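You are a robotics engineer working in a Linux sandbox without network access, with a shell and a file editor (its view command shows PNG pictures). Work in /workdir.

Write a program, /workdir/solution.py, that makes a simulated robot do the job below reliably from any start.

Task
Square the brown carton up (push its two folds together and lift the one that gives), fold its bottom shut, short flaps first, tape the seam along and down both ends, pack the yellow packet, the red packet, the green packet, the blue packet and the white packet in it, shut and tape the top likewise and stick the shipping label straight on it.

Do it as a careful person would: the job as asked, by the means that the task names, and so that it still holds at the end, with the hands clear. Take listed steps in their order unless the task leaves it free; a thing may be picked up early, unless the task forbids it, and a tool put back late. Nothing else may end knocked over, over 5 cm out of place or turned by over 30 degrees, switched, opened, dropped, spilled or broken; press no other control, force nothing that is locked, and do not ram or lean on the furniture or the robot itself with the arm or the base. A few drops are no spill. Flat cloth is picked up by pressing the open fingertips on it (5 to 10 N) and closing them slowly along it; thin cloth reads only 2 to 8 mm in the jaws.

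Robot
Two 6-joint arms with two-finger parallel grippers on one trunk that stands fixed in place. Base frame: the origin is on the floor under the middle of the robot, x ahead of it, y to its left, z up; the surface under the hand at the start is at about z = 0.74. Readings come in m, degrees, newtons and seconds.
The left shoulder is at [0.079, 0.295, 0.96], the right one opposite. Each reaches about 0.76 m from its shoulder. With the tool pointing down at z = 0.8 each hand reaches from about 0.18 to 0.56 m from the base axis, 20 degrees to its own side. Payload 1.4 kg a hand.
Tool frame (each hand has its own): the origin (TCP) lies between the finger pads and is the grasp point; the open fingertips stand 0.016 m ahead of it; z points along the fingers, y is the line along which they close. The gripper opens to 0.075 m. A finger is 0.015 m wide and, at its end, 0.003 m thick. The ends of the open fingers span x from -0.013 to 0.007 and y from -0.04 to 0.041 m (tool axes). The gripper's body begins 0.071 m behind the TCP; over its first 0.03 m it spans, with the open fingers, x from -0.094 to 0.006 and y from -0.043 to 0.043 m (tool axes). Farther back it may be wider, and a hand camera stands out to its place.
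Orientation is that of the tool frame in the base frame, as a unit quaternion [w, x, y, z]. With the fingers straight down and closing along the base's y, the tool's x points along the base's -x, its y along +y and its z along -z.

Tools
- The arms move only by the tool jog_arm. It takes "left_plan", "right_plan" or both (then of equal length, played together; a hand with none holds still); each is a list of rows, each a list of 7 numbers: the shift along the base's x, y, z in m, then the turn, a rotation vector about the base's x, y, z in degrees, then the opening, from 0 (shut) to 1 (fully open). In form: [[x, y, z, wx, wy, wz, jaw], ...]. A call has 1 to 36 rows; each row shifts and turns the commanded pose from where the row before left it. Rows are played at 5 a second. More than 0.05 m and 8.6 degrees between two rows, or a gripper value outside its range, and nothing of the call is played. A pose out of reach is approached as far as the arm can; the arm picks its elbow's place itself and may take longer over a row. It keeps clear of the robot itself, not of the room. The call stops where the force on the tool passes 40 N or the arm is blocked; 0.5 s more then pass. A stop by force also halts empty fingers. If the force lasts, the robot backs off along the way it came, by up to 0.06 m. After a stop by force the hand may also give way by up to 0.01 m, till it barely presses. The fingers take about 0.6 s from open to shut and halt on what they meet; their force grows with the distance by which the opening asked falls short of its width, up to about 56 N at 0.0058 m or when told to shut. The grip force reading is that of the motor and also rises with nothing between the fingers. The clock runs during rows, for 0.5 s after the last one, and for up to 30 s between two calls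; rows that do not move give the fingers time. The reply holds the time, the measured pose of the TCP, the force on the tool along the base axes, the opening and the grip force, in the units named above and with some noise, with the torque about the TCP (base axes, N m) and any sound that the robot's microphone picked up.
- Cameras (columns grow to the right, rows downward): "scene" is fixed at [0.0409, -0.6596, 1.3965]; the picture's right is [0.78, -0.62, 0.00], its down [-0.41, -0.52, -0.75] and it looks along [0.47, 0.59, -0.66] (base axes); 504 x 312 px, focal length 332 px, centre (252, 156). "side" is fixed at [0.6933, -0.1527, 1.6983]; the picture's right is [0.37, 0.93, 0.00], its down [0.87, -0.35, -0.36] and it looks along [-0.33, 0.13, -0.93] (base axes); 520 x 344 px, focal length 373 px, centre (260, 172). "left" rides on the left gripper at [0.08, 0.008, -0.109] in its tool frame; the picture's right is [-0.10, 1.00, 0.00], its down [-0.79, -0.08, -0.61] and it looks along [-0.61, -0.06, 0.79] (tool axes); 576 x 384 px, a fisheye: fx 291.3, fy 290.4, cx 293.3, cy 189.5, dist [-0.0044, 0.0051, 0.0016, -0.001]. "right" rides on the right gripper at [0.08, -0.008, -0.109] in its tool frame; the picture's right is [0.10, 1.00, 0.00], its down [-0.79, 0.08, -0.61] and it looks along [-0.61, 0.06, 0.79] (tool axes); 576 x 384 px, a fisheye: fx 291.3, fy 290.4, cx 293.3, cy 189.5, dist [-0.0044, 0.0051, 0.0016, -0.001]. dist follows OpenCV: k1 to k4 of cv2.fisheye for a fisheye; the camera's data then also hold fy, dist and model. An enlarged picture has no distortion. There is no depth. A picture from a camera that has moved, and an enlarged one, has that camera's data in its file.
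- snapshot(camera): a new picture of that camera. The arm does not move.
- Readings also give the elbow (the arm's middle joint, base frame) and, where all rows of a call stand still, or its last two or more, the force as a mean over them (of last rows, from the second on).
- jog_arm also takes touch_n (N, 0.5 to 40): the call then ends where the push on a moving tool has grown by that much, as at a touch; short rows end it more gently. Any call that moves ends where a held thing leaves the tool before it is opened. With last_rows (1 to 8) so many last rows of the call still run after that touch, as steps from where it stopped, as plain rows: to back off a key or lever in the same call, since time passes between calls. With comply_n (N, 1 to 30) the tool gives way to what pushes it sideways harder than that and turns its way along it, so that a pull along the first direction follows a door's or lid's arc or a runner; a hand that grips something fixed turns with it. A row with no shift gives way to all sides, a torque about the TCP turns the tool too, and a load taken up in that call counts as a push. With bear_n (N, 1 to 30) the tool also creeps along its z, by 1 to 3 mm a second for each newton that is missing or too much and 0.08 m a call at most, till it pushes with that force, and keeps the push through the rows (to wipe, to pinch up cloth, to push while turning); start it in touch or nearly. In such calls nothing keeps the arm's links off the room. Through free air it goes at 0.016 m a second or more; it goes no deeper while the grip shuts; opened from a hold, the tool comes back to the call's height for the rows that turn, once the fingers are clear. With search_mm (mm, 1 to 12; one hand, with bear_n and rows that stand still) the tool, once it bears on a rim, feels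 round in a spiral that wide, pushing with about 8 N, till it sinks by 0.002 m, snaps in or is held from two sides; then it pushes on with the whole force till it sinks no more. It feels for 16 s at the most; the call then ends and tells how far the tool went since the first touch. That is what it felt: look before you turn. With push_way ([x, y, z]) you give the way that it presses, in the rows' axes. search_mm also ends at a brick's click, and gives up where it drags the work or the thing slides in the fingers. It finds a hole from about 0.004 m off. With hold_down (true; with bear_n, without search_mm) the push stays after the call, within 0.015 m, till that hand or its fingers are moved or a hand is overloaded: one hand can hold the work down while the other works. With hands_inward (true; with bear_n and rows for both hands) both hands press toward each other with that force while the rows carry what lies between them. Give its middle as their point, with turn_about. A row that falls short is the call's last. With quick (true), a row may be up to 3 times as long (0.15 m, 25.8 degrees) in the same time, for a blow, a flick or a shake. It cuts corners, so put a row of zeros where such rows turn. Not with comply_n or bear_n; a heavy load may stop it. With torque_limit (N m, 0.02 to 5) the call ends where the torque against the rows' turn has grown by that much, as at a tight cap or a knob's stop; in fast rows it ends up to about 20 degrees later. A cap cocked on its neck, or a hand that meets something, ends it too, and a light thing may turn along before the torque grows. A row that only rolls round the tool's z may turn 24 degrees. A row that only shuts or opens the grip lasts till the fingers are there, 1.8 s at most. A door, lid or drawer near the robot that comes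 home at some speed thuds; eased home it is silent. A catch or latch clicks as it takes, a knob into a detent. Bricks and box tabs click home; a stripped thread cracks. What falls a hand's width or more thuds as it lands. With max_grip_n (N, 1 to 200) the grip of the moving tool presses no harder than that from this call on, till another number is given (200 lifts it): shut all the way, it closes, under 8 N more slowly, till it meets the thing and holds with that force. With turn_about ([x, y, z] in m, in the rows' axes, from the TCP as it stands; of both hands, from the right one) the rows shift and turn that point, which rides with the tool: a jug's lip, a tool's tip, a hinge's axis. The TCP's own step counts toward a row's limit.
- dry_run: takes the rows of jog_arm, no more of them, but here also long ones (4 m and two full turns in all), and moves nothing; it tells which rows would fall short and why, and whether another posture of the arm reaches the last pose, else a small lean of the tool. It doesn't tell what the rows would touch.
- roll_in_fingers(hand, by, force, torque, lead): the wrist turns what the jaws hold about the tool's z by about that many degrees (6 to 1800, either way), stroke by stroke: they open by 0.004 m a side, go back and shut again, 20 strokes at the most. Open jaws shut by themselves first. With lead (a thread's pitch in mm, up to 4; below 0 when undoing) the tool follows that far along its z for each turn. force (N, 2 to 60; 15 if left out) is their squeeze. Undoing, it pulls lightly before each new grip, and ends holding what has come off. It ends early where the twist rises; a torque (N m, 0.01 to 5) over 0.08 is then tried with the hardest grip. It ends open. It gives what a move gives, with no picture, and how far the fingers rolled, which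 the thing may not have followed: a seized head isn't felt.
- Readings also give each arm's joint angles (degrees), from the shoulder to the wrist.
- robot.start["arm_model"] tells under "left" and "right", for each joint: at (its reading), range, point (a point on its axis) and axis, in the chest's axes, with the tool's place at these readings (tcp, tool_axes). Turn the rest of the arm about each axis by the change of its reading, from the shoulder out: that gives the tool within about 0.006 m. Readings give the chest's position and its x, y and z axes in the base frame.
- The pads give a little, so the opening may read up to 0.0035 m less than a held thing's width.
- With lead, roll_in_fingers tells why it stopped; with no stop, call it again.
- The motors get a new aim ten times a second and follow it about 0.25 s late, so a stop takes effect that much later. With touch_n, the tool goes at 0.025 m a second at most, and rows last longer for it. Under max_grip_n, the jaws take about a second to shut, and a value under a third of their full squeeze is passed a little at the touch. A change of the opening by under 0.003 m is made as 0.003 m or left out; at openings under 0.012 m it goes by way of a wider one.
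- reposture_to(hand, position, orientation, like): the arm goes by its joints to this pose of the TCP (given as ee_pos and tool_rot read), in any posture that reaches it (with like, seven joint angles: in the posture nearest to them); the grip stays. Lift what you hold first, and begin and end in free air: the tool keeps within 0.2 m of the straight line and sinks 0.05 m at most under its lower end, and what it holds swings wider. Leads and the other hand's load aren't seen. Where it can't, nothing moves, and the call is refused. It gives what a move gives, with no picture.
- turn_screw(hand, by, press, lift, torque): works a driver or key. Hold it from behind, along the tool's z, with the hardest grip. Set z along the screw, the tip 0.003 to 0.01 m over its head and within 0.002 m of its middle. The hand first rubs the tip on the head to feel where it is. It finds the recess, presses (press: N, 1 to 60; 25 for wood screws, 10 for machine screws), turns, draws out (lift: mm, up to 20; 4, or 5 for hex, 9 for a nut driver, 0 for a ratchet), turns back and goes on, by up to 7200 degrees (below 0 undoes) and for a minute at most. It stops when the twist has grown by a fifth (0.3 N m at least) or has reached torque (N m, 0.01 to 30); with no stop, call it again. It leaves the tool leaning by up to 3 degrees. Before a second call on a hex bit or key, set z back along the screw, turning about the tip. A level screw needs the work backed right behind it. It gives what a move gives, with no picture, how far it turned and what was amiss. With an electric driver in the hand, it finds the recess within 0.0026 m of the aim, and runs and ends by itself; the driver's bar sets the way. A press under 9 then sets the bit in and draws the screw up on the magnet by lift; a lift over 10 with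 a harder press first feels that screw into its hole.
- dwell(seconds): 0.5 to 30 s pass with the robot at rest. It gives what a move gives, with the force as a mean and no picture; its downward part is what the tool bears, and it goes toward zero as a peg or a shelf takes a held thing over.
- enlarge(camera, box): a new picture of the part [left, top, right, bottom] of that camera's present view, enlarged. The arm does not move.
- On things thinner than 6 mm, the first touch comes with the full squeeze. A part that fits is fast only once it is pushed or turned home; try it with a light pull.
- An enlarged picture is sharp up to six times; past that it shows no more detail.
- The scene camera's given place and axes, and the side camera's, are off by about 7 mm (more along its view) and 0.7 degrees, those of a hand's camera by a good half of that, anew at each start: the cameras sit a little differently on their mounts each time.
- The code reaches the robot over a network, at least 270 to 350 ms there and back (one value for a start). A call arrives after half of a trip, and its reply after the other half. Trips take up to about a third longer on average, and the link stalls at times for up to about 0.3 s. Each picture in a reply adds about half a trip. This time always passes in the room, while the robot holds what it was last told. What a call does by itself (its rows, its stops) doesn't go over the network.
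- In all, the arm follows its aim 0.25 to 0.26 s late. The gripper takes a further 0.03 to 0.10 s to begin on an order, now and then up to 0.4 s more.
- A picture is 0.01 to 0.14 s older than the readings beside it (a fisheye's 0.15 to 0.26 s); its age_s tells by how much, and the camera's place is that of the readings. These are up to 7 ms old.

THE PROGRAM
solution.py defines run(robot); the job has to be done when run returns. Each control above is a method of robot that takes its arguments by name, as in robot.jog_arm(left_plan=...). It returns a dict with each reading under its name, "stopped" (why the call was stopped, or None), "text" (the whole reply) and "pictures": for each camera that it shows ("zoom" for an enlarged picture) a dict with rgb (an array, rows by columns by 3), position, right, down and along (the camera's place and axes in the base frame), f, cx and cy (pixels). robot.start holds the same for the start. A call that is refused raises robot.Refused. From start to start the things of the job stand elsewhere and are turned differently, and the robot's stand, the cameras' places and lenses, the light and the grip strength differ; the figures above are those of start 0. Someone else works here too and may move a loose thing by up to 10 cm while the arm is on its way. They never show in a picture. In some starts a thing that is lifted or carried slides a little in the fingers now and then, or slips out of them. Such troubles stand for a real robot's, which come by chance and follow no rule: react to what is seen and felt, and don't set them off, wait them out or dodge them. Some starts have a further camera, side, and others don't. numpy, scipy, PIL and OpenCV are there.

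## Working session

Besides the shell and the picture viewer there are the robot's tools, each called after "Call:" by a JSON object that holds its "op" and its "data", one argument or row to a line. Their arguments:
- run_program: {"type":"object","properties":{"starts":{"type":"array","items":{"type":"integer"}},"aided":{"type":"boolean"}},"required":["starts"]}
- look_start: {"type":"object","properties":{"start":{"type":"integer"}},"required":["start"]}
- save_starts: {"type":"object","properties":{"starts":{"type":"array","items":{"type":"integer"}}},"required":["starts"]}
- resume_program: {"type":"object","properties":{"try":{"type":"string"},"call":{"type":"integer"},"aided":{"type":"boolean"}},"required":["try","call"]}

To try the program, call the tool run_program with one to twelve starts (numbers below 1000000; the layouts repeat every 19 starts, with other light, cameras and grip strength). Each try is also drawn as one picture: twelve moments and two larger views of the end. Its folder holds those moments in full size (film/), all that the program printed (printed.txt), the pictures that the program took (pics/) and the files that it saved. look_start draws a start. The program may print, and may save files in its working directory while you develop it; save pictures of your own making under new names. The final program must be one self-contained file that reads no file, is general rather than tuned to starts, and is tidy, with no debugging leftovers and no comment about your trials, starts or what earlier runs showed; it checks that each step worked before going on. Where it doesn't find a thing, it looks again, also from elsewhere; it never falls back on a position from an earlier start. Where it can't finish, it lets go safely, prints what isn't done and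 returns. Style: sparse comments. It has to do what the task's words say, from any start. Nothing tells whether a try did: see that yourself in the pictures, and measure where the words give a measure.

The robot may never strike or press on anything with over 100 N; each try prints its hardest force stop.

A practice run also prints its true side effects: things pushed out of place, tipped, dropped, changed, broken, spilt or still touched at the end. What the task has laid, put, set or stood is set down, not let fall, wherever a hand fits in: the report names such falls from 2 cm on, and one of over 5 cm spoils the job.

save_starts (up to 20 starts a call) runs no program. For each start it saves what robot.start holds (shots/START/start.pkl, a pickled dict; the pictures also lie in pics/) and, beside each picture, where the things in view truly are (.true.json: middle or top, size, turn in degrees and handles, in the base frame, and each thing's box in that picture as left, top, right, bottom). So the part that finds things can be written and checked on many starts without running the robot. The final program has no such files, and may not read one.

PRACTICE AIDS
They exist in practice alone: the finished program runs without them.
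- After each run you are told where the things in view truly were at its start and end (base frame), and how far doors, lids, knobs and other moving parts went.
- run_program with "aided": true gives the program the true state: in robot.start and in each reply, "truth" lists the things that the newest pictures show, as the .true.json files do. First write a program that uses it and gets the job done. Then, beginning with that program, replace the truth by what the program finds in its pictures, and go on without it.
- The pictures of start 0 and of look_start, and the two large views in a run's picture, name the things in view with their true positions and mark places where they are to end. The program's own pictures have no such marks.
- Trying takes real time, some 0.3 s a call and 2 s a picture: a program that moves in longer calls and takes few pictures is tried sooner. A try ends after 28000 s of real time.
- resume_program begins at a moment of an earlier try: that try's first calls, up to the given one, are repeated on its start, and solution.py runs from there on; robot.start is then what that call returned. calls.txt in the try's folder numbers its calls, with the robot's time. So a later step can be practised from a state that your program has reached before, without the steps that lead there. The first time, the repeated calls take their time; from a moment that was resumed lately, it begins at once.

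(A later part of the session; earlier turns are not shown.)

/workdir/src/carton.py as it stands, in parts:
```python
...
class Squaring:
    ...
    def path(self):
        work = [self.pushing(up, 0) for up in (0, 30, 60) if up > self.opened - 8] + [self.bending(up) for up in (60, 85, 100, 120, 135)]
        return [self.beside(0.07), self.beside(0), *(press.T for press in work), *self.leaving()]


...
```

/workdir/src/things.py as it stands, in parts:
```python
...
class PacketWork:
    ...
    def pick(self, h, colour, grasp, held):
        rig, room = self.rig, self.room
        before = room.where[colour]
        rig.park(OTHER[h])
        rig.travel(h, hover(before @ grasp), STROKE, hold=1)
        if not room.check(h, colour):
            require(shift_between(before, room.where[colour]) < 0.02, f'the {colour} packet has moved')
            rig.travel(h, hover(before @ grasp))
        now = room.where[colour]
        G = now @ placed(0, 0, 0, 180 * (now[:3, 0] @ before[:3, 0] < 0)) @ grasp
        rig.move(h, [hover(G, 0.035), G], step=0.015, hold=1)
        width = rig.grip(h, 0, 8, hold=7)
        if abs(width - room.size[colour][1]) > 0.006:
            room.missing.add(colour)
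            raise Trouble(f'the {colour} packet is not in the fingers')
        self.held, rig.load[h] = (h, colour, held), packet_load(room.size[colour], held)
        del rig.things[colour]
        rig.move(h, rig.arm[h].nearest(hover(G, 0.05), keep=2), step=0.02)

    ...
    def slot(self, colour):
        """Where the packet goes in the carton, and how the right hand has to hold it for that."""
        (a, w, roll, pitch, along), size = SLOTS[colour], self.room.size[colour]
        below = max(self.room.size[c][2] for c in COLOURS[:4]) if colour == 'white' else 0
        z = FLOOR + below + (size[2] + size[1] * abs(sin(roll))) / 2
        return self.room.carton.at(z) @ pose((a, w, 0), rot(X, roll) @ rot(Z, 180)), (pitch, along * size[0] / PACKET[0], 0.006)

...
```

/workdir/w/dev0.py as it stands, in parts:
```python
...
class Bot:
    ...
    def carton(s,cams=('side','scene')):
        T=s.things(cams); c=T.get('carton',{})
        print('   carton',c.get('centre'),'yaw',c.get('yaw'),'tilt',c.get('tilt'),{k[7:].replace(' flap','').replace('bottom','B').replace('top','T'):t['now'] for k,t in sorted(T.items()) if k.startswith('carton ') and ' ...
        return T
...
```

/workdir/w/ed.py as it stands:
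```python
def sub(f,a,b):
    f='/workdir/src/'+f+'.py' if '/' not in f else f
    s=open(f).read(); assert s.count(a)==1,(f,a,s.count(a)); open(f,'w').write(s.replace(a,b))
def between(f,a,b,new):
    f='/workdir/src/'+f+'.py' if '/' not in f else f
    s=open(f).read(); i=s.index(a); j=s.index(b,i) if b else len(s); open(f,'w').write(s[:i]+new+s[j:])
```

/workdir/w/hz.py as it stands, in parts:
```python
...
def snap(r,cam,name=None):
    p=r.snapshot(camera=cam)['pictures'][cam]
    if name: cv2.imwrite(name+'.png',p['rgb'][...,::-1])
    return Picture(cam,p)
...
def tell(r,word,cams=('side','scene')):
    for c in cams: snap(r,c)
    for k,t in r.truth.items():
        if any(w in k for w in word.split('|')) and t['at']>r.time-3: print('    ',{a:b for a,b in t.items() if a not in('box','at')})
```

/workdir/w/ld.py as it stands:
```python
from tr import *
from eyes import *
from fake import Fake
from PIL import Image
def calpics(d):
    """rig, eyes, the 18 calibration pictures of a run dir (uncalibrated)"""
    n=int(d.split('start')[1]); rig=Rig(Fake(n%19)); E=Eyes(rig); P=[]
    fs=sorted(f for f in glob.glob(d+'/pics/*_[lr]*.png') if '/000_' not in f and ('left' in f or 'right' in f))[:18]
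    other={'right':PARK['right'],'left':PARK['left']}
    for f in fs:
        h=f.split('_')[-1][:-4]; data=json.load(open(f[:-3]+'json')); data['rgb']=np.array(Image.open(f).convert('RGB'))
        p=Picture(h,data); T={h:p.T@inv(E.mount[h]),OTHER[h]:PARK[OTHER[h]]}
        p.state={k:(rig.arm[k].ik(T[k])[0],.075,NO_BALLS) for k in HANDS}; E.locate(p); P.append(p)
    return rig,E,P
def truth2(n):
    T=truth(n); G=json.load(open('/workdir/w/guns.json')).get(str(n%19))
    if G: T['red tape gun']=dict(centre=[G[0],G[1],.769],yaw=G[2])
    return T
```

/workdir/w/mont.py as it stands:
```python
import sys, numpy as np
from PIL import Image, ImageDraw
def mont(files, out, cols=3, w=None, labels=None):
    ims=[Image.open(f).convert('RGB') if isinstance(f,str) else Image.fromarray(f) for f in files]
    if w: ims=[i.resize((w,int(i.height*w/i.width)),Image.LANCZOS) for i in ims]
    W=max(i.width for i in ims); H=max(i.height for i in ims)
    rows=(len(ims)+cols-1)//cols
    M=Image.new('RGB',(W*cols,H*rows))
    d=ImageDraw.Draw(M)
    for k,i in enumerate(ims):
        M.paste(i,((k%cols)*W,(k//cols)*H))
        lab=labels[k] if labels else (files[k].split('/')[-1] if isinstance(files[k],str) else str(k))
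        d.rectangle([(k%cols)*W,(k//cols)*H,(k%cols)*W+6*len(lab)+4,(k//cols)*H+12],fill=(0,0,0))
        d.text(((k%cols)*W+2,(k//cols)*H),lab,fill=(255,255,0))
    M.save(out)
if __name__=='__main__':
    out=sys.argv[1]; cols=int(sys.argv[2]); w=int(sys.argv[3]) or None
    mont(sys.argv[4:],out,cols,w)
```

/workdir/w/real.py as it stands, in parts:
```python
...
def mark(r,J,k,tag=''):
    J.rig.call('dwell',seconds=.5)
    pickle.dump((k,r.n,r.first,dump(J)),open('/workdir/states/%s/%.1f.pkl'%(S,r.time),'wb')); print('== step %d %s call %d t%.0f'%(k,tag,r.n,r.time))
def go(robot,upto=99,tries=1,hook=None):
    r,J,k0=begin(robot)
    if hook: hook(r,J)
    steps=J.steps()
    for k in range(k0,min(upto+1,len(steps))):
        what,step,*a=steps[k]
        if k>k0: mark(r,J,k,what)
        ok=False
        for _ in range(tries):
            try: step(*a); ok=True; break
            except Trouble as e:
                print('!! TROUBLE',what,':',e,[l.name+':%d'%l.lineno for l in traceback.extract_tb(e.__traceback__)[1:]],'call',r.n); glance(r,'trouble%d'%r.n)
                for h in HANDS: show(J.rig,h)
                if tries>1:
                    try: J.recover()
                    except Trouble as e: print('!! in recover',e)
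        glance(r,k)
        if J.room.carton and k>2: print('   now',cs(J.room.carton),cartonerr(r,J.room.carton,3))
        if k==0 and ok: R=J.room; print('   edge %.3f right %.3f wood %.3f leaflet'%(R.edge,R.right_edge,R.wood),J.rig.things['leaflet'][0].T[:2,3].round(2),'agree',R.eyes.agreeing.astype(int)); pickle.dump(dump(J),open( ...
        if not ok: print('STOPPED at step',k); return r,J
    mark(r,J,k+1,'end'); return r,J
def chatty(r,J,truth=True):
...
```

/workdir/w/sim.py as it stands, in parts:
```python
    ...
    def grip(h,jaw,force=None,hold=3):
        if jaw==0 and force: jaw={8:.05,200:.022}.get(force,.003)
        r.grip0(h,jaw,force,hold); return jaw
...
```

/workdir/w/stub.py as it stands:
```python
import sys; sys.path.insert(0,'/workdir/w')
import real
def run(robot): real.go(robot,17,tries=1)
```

Call:
{"op": "resume_program", "data": {
  "try": "089_start5",
  "call": 255,
  "aided": true
}}

```text
start 5: the program ran to its end; ended at 838 s after 91 calls; force stops 0; side effects: ct green broken; ct blue broken; picture: runs/091_start5/film.png
truly, at the start (base frame, m): brown carton middle [0.415, -0.193, 0.742], turned -93.0 degrees; yellow packet middle [0.315, 0.009, 0.757], turned 111.0 degrees; brown carton inside top [0.371, -0.191, 0.828], turned -93.0 degrees; red packet middle [0.354, 0.14, 0.757], turned 165.0 degrees; green packet middle [0.471, 0.009, 0.757], turned 63.0 degrees; blue packet middle [0.453, 0.129, 0.757], turned -85.0 degrees; white packet middle [0.639, -0.169, 0.757], turned -111.0 degrees; shipping label middle [0.706, 0.071, 0.815], turned -119.0 degrees; brown carton left bottom flap middle [0.327, -0.153, 0.749], turned to 0.0 degrees (shut 90.0, open 0.0); brown carton front bottom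 flap middle [0.321, -0.188, 0.742], turned to 0.0 degrees (shut 90.0, open 0.0); brown carton left wall middle [0.417, -0.158, 0.749], turned to 2.0 degrees (shut 90.0, open 0.0); brown carton back bottom flap middle [0.312, -0.357, 0.752], turned to 0.0 degrees (shut 90.0, open 0.0); brown carton left top flap middle [0.507, -0.163, 0.749], turned to 0.0 degrees (shut 90.0, open 0.0); brown carton back wall middle [0.405, -0.363, 0.752], turned to 178.0 degrees (shut 90.0, open 0.0); brown carton front top flap middle [0.509, -0.199, 0.742], turned to 0.0 degrees (shut 90.0, open 0.0); brown carton back top flap middle [0.499, -0.368, 0.752], turned to 0.0 degrees (shut 90.0, open 0.0)
truly, at the end (base frame, m): brown carton middle [0.495, -0.109, 0.792], turned -42.0 degrees; yellow packet middle [0.329, 0.051, 0.757], turned 179.0 degrees; brown carton inside top [0.437, -0.173, 0.748], turned -42.0 degrees; red packet middle [0.349, 0.149, 0.757], turned 165.0 degrees; green packet middle [0.546, 0.081, 0.757], turned 40.0 degrees; blue packet middle [0.45, 0.13, 0.757], turned -85.0 degrees; white packet middle [0.348, 0.23, 0.757], turned -1.0 degrees; shipping label middle [0.706, 0.071, 0.815], turned -119.0 degrees; brown carton left wall middle [0.349, -0.093, 0.792], turned to 87.9 degrees (shut 90.0, open 0.0); brown carton front top flap middle [0.494, -0.11, 0.886], turned to 1.5 degrees (shut 90.0, open 0.0); brown carton left top flap middle [0.349, -0.093, 0.882], turned to 0.0 degrees (shut 90.0, open 0.0); brown carton left bottom flap middle [0.382, -0.121, 0.746], turned to 89.9 degrees (shut 90.0, open 0.0); brown carton front bottom flap middle [0.466, -0.141, 0.742], turned to 90.1 degrees (shut 90.0, open 0.0); brown carton back top flap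 middle [0.383, -0.241, 0.886], turned to 0.5 degrees (shut 90.0, open 0.0); label feeder middle [0.729, 0.059, 0.777], turned -119.0 degrees; black pommel middle [0.543, 0.398, 0.754], turned 180.0 degrees
truly, parts that move: brown carton left bottom flap turns from 90 (shut) to 0 (open) degrees: 0 at the start, 0 to 89.9 on the way, 89.9 at the end; brown carton front bottom flap turns from 90 (shut) to 0 (open) degrees: 0 at the start, 0 to 90.1 on the way, 90.1 at the end; brown carton left wall turns from 90 (shut) to 0 (open) degrees: 2 at the start, 2 to 87.9 on the way, 87.9 at the end; brown carton back bottom flap turns from 90 (shut) to 0 (open) degrees: 0 at the start, 0 to 0 on the way, 0 at the end; brown carton left top flap turns from 90 (shut) to 0 (open) degrees: 0 at the start, 0 to 0 on the way, 0 at the end; brown carton back wall turns from 90 (shut) to 0 (open) degrees: 178 at the start, 92.1 to 178 on the way, 92.1 at the end; brown carton front top flap turns from 90 (shut) to 0 (open) degrees: 0 at the start, 0 to 1.5 on the way, 1.5 at the end; brown carton back top flap turns from 90 (shut) to 0 (open) degrees: 0 at the start, 0 to 0.5 on the way, 0.5 at the end
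```

```bash
cd $(/workdir/last); pwd; cut -c1-200 log.txt | grep -v see
```

```text
/workdir/runs/091_start5
state /workdir/states/5/668.9.pkl 668.9
red 8 width 0.0487 0.0487 force 8 1 [0.775, 0.812] z err -1
red 12 width 0.0482 0.0482 force 10 0 [0.777, 0.811] z err -1
red 16 width 0.0482 0.0482 force 10 0 [0.776, 0.81] z err -2
white 12 width 0.0475 0.0475 force 8 1 [0.775, 0.81] z err -2
white 22 width 0.0446 0.0446 force 18 2 [0.772, 0.81] z err -2
green 12 width 0.0492 0.0492 force 7 1 [0.77, 0.806] z err -5
   >> 794s ['heard: crack']
green 35 width 0.0427 0.0420 force 28 1 [0.77, 0.805] z err -4
blue 12 width 0.0482 0.0482 force 12 1 [0.773, 0.807] z err -4
   >> 829s ['heard: crack']
blue 200 width 0.0257 0.0254 force 44 1 [0.773, 0.808] z err -4
```

```bash
cd /workdir/w
python3 - <<'E'
from ed import *
sub('things',"along * size[0] / PACKET[0], 0.006)","along * size[0] / PACKET[0], 0.008)")
sub('things',"rig.grip(h, 0, 8, hold=7)","rig.grip(h, 0, 13, hold=6)")
sub('/workdir/w/sim.py',"{8:.05,","{13:.05,")
E
cat > ../solution.py <<'E'
import sys; sys.path.insert(0,'/workdir/w')
import real
from real import *
def hook(r,J):
    f=J.carton.fold_flaps
    def ff():
        real.mark(r,J,14,'flaps'); real.chatty(r,J,2); f()
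    J.carton.fold_flaps=ff
    p=J.packets.pack
    def pk(c):
        p(c); snap(r,'right','in_'+c); tell(r,c)
    J.packets.pack=pk
def run(robot):
    r,J=real.go(robot,14,tries=lambda k:1+2*(k<14),hook=hook)
E
sed -i 's/        for _ in range(tries):/        T=tries(k) if callable(tries) else tries\n        for _ in range(T):/; s/if tries>1:/if T>1:/' real.py
cat > ../lc <<'E'
#!/bin/bash
# lc [run] [from] [n]: compact log
d=$(/workdir/last); [ -n "$1" ] && [ "$1" != . ] && d=$(ls -d /workdir/runs/$1*|head -1)
awk "/${2:-.}/,0" $d/log.txt | sed "s/[bflr]B=90 \?//g;s/bW=92 //;s/[lr]W=88 \?//g;s/'size.*'yaw'/yaw/;s/tilt90 //;s/ cpu0\..//;s/  */ /g" | cut -c1-${4:-210} | head -${3:-90}
E
chmod +x ../lc
```

```text
(no output)
```

Call:
{"op": "resume_program", "data": {
  "try": "089_start5",
  "call": 255,
  "aided": true
}}

```text
start 5: the program ran to its end; ended at 1074 s after 194 calls; force stops 0; side effects: ct carton back top is still touched; picture: runs/092_start5/film.png
truly, at the start (base frame, m): brown carton middle [0.415, -0.193, 0.742], turned -93.0 degrees; yellow packet middle [0.315, 0.009, 0.757], turned 111.0 degrees; brown carton inside top [0.371, -0.191, 0.828], turned -93.0 degrees; red packet middle [0.354, 0.14, 0.757], turned 165.0 degrees; green packet middle [0.471, 0.009, 0.757], turned 63.0 degrees; blue packet middle [0.453, 0.129, 0.757], turned -85.0 degrees; white packet middle [0.639, -0.169, 0.757], turned -111.0 degrees; shipping label middle [0.706, 0.071, 0.815], turned -119.0 degrees; brown carton left bottom flap middle [0.327, -0.153, 0.749], turned to 0.0 degrees (shut 90.0, open 0.0); brown carton front bottom flap middle [0.321, -0.188, 0.742], turned to 0.0 degrees (shut 90.0, open 0.0); brown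 carton left wall middle [0.417, -0.158, 0.749], turned to 2.0 degrees (shut 90.0, open 0.0); brown carton back bottom flap middle [0.312, -0.357, 0.752], turned to 0.0 degrees (shut 90.0, open 0.0); brown carton left top flap middle [0.507, -0.163, 0.749], turned to 0.0 degrees (shut 90.0, open 0.0); brown carton back wall middle [0.405, -0.363, 0.752], turned to 178.0 degrees (shut 90.0, open 0.0); brown carton front top flap middle [0.509, -0.199, 0.742], turned to 0.0 degrees (shut 90.0, open 0.0); brown carton back top flap middle [0.499, -0.368, 0.752], turned to 0.0 degrees (shut 90.0, open 0.0)
truly, at the end (base frame, m): brown carton middle [0.538, -0.128, 0.792], turned -60.0 degrees; yellow packet middle [0.532, -0.212, 0.764], turned -56.0 degrees; red packet middle [0.477, -0.246, 0.764], turned 124.0 degrees; green packet middle [0.477, -0.129, 0.764], turned -56.0 degrees; blue packet middle [0.424, -0.165, 0.764], turned 123.0 degrees; white packet middle [0.466, -0.178, 0.798], turned -61.0 degrees; shipping label middle [0.706, 0.071, 0.815], turned -119.0 degrees; brown carton left top flap middle [0.421, -0.095, 0.867], turned to 49.1 degrees (shut 90.0, open 0.0); brown carton left wall middle [0.403, -0.068, 0.792], turned to 87.7 degrees (shut 90.0, open 0.0); brown carton back top flap middle [0.392, -0.218, 0.886], turned to 3.6 degrees (shut 90.0, open 0.0); brown carton front top flap middle [0.537, -0.128, 0.886], turned to 0.8 degrees (shut 90.0, open 0.0); brown carton back wall middle [0.39, -0.219, 0.792], turned to 92.3 degrees (shut 90.0, open 0.0); brown carton front bottom flap middle [0.5, -0.149, 0.742], turned to 90.0 degrees (shut 90.0, open 0.0); brown carton back bottom flap middle [0.428, -0.198, 0.742], turned to 90.0 degrees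 (shut 90.0, open 0.0); brown carton right top flap middle [0.501, -0.243, 0.841], turned to 87.6 degrees (shut 90.0, open 0.0); brown carton right bottom flap middle [0.501, -0.243, 0.745], turned to 89.7 degrees (shut 90.0, open 0.0)
truly, parts that move: brown carton left bottom flap turns from 90 (shut) to 0 (open) degrees: 0 at the start, 0 to 89.9 on the way, 89.7 at the end; brown carton front bottom flap turns from 90 (shut) to 0 (open) degrees: 0 at the start, 0 to 90.1 on the way, 90 at the end; brown carton left wall turns from 90 (shut) to 0 (open) degrees: 2 at the start, 2 to 87.9 on the way, 87.7 at the end; brown carton back bottom flap turns from 90 (shut) to 0 (open) degrees: 0 at the start, 0 to 90.1 on the way, 90 at the end; brown carton left top flap turns from 90 (shut) to 0 (open) degrees: 0 at the start, 0 to 95 on the way, 49.1 at the end; brown carton back wall turns from 90 (shut) to 0 (open) degrees: 178 at the start, 92.1 to 178 on the way, 92.3 at the end; brown carton front top flap turns from 90 (shut) to 0 (open) degrees: 0 at the start, 0 to 1.5 on the way, 0.8 at the end; brown carton back top flap turns from 90 (shut) to 0 (open) degrees: 0 at the start, -0.6 to 6.2 on the way, 3.6 at the end
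```

```bash
cd $(/workdir/last); pwd; /workdir/lc; rm /tmp/m.png; python3 /workdir/w/mont.py /tmp/m.png 3 480 in_red.png in_blue.png in_white.png
```

```text
/workdir/runs/092_start5
state /workdir/states/5/668.9.pkl 668.9
 #258 see yellow True [0.327 0.048] err[-2 -3 0] dyaw0.2
 #268 see yellow True [0.323 0.029] err[-1 -2 0] dyaw0.8
 {'name': 'yellow packet', 'centre': [0.516, -0.191, 0.764], yaw: -38.0, 'tilt': 0, 'foot_top_z': [0.747, 0.781]}
 now (0.446 -0.177 -39 sh0 SF e0 n0 f0) err[9 0 1] dyaw2.9 
== step 10 packing the red packet call 282 t731
 #284 see red True [0.353 0.139] err[-1 -1 0] dyaw0.8
 {'name': 'red packet', 'centre': [0.474, -0.24, 0.764], yaw: 142.0, 'tilt': 0, 'foot_top_z': [0.747, 0.781]}
 now (0.446 -0.177 -39 sh0 SF e0 n0 f0) err[9 0 1] dyaw2.9 
== step 11 packing the green packet call 298 t761
 #301 see green True [0.557 0.077] err[3 0 0] dyaw-0.4
 #311 see green True [0.356 0.08 ] err[1 0 0] dyaw0.2
 {'name': 'green packet', 'centre': [0.438, -0.129, 0.764], yaw: -39.0, 'tilt': 4, 'foot_top_z': [0.744, 0.784]}
 now (0.446 -0.177 -39 sh0 SF e0 n0 f0) err[ 7 -2 1] dyaw2.9 
== step 12 packing the blue packet call 325 t825
 #328 see blue True [0.454 0.13 ] err[1 1 0] dyaw-1.6
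 #338 see blue True [0.43 0.099] err[ 1 -1 0] dyaw-0.1
 {'name': 'blue packet', 'centre': [0.398, -0.18, 0.764], yaw: 141.0, 'tilt': 4, 'foot_top_z': [0.744, 0.784]}
 now (0.446 -0.177 -39 sh0 SF e0 n0 f0) err[ 7 -2 1] dyaw2.9 
== step 13 packing the white packet call 352 t886
 #355 see white True [0.348 0.224] err[1 0 0] dyaw0.7
!! TROUBLE packing the white packet : stopped in row 1 (left hand): the held thing left the tool; the commanded pose is now the measured one ['pack:78', 'pk:11', 'pack:149', 'move:105', 'set_down:75', 'travel:2
 t902 l p[0.343 0.217 0.812] e[0. 0. 0.] er0.0 F[ 0.1 -0.2 -0.2] o0.0307 g0 q[ 15 25 116 39 90 10]
 t902 r p[ 0.272 -0.474 0.999] e[ 2. -4. -1.] er0.7 F[-0.2 -0.2 0.7] o0.0583 g0 q[-34 8 92 79 90 -34]
 #367 fit True q0.71 (0.441 -0.176 -42 sh0 SF e0 n0 f0) err[ 3 -1 1] dyaw-0.5
 #372 see white True [0.348 0.226] err[ 0 -1 0] dyaw-0.8
 #374 see white True [0.35 0.227] err[2 0 0] dyaw0.3
 #384 see white True [0.327 0.149] err[ 0 -1 0] dyaw0.3
 {'name': 'white packet', 'centre': [0.443, -0.179, 0.798], yaw: -43.0, 'tilt': 0, 'foot_top_z': [0.781, 0.816]}
 now (0.441 -0.176 -42 sh0 SF e0 n0 f0) err[ 3 -1 1] dyaw-0.5 
== step 14 folding the top call 398 t975
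 #402 fit True q0.80 (0.444 -0.178 -41 sh0 SF e0 n0 f0) err[ 6 -3 1] dyaw0.6
== step 14 flaps call 403 t985
 #405 r[ 0.555 -0.313 0.913] e[ 4 -7 -1] 2° F[-10 3 -3] 
 #407 l[ 0.303 -0.09 0.916] e[-1 -2 3] 1° F[-4 6 -2] 
 #409 l[ 0.381 -0.156 0.833] e[ 4 -4 6] 2° F[-6 8 3] r[ 0.484 -0.244 0.83 ] e[ 5 -2 2] 1° F[10 -2 7] lT=95 rT=105 
 #411 l[ 0.361 -0.14 0.954] e[ 0 -3 0] 1° F[ 7 -7 1] r[ 0.496 -0.263 0.949] e[ 1 -6 -5] 1° F[9 0 3] lT=49 rT=55 
 #413 l[ 0.371 -0.111 0.999] e[3 1 1] 1° F[-8 8 -5] lT=49 rT=55 
 #416 r[ 0.485 -0.364 0.962] e[ 4 -4 2] 1° F[-1 2 3] lT=49 rT=55 
 #417 fit True q0.64 (0.440 -0.176 -43 sh0 SF e58 n0 f0) err[ 1 -1 1] dyaw-0.6 lT=49 rT=55
 #419 l[ 0.272 -0.137 0.925] e[-3 5 -6] 2° F[0 0 3] lT=49 rT=55 
 #421 r[ 0.464 -0.2 0.964] e[ 2 -3 0] 2° F[ 9 -2 1] lT=49 rT=55 
 #423 r[ 0.423 -0.112 0.836] e[ 0 -5 4] 1° F[-1 -1 6] lT=49 rT=101
 #425 l[ 0.321 -0.181 0.897] e[ 0 3 -2] 1° F[-3 7 1] lT=49 rT=101
 #427 l[ 0.322 -0.183 0.899] e[1 1 1] 0° F[ 1 -4 2] lT=49 rT=102
 #429 l[ 0.351 -0.162 0.899] e[ 4 -4 15] 6° F[-3 0 5] bT=6 lT=49 rT=100
 #431 r[ 0.447 -0.118 0.858] e[ 5 -2 0] 2° F[-5 -1 -1] bT=6 lT=49 rT=94
 #433 r[ 0.508 -0.192 0.835] e[-3 -5 3] 1° F[2 0 7] bT=6 lT=50 rT=94 
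 #435 l[ 0.369 -0.149 0.904] e[11 -3 43] 11° F[-5 -1 13] bT=6 lT=50 rT=94 
 #437 l[ 0.362 -0.156 0.908] e[ 8 -5 35] 8° F[0 6 6] lT=49 rT=94 
 #439 r[ 0.519 -0.193 0.883] e[ 7 -5 -6] 1° F[ 1 0 -3] lT=49 rT=93 
 #441 r[ 0.43 -0.119 0.833] e[ 1 -7 1] 1° F[0 0 2] lT=49 rT=91
 #443 l[ 0.367 -0.15 0.909] e[ 9 -4 48] 11° F[-2 -1 16] bT=6 lT=49 rT=89
 #445 l[ 0.361 -0.157 0.917] e[0 0 0] 0° F[1 1 2] bT=4 lT=49 rT=88
!! TROUBLE folding the top : stopped in row 3 (left hand): the held thing left the tool; the commanded pose is now the measured one ['fold:70', 'ff:7', 'fold_flaps:379', 'fold_near:334', 'move:118', 'play:100',
 t1072 l p[ 0.355 -0.142 0.918] e[0. 0. 0.] er0.0 F[0.6 1.1 2.2] o0.0187 g11 q[ 46 37 127 -70 69 60]
 t1072 r p[ 0.435 -0.126 0.846] e[ 2. -7. -0.] er1.1 F[-0.6 -0.4 -0.1] o0.0000 g0 q[10 48 76 63 64 49]
 now (0.440 -0.176 -43 sh0 SF e58 n0 f0) err[-34 -10 1] dyaw17.4 bT=4 lT=49 rT=88
STOPPED at step 14
```

View /tmp/m.png

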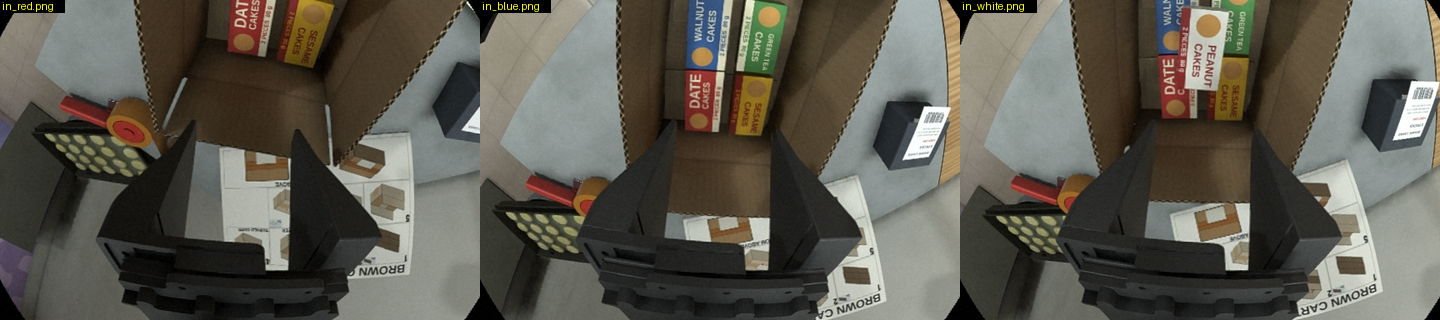

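```bash
cd /workdir; wc -l src/*.py; cat solution.py
```

```text
   162 src/arm.py
   389 src/carton.py
   215 src/eyes.py
   162 src/geo.py
   128 src/job.py
   246 src/rig.py
   237 src/room.py
   112 src/shapes.py
   151 src/sight.py
   400 src/things.py
  2202 total
import sys; sys.path.insert(0,'/workdir/w')
import real
from real import *
def hook(r,J):
    f=J.carton.fold_flaps
    def ff():
        real.mark(r,J,14,'flaps'); real.chatty(r,J,2); f()
    J.carton.fold_flaps=ff
    p=J.packets.pack
    def pk(c):
        p(c); snap(r,'right','in_'+c); tell(r,c)
    J.packets.pack=pk
def run(robot):
    r,J=real.go(robot,14,tries=lambda k:1+2*(k<14),hook=hook)
```

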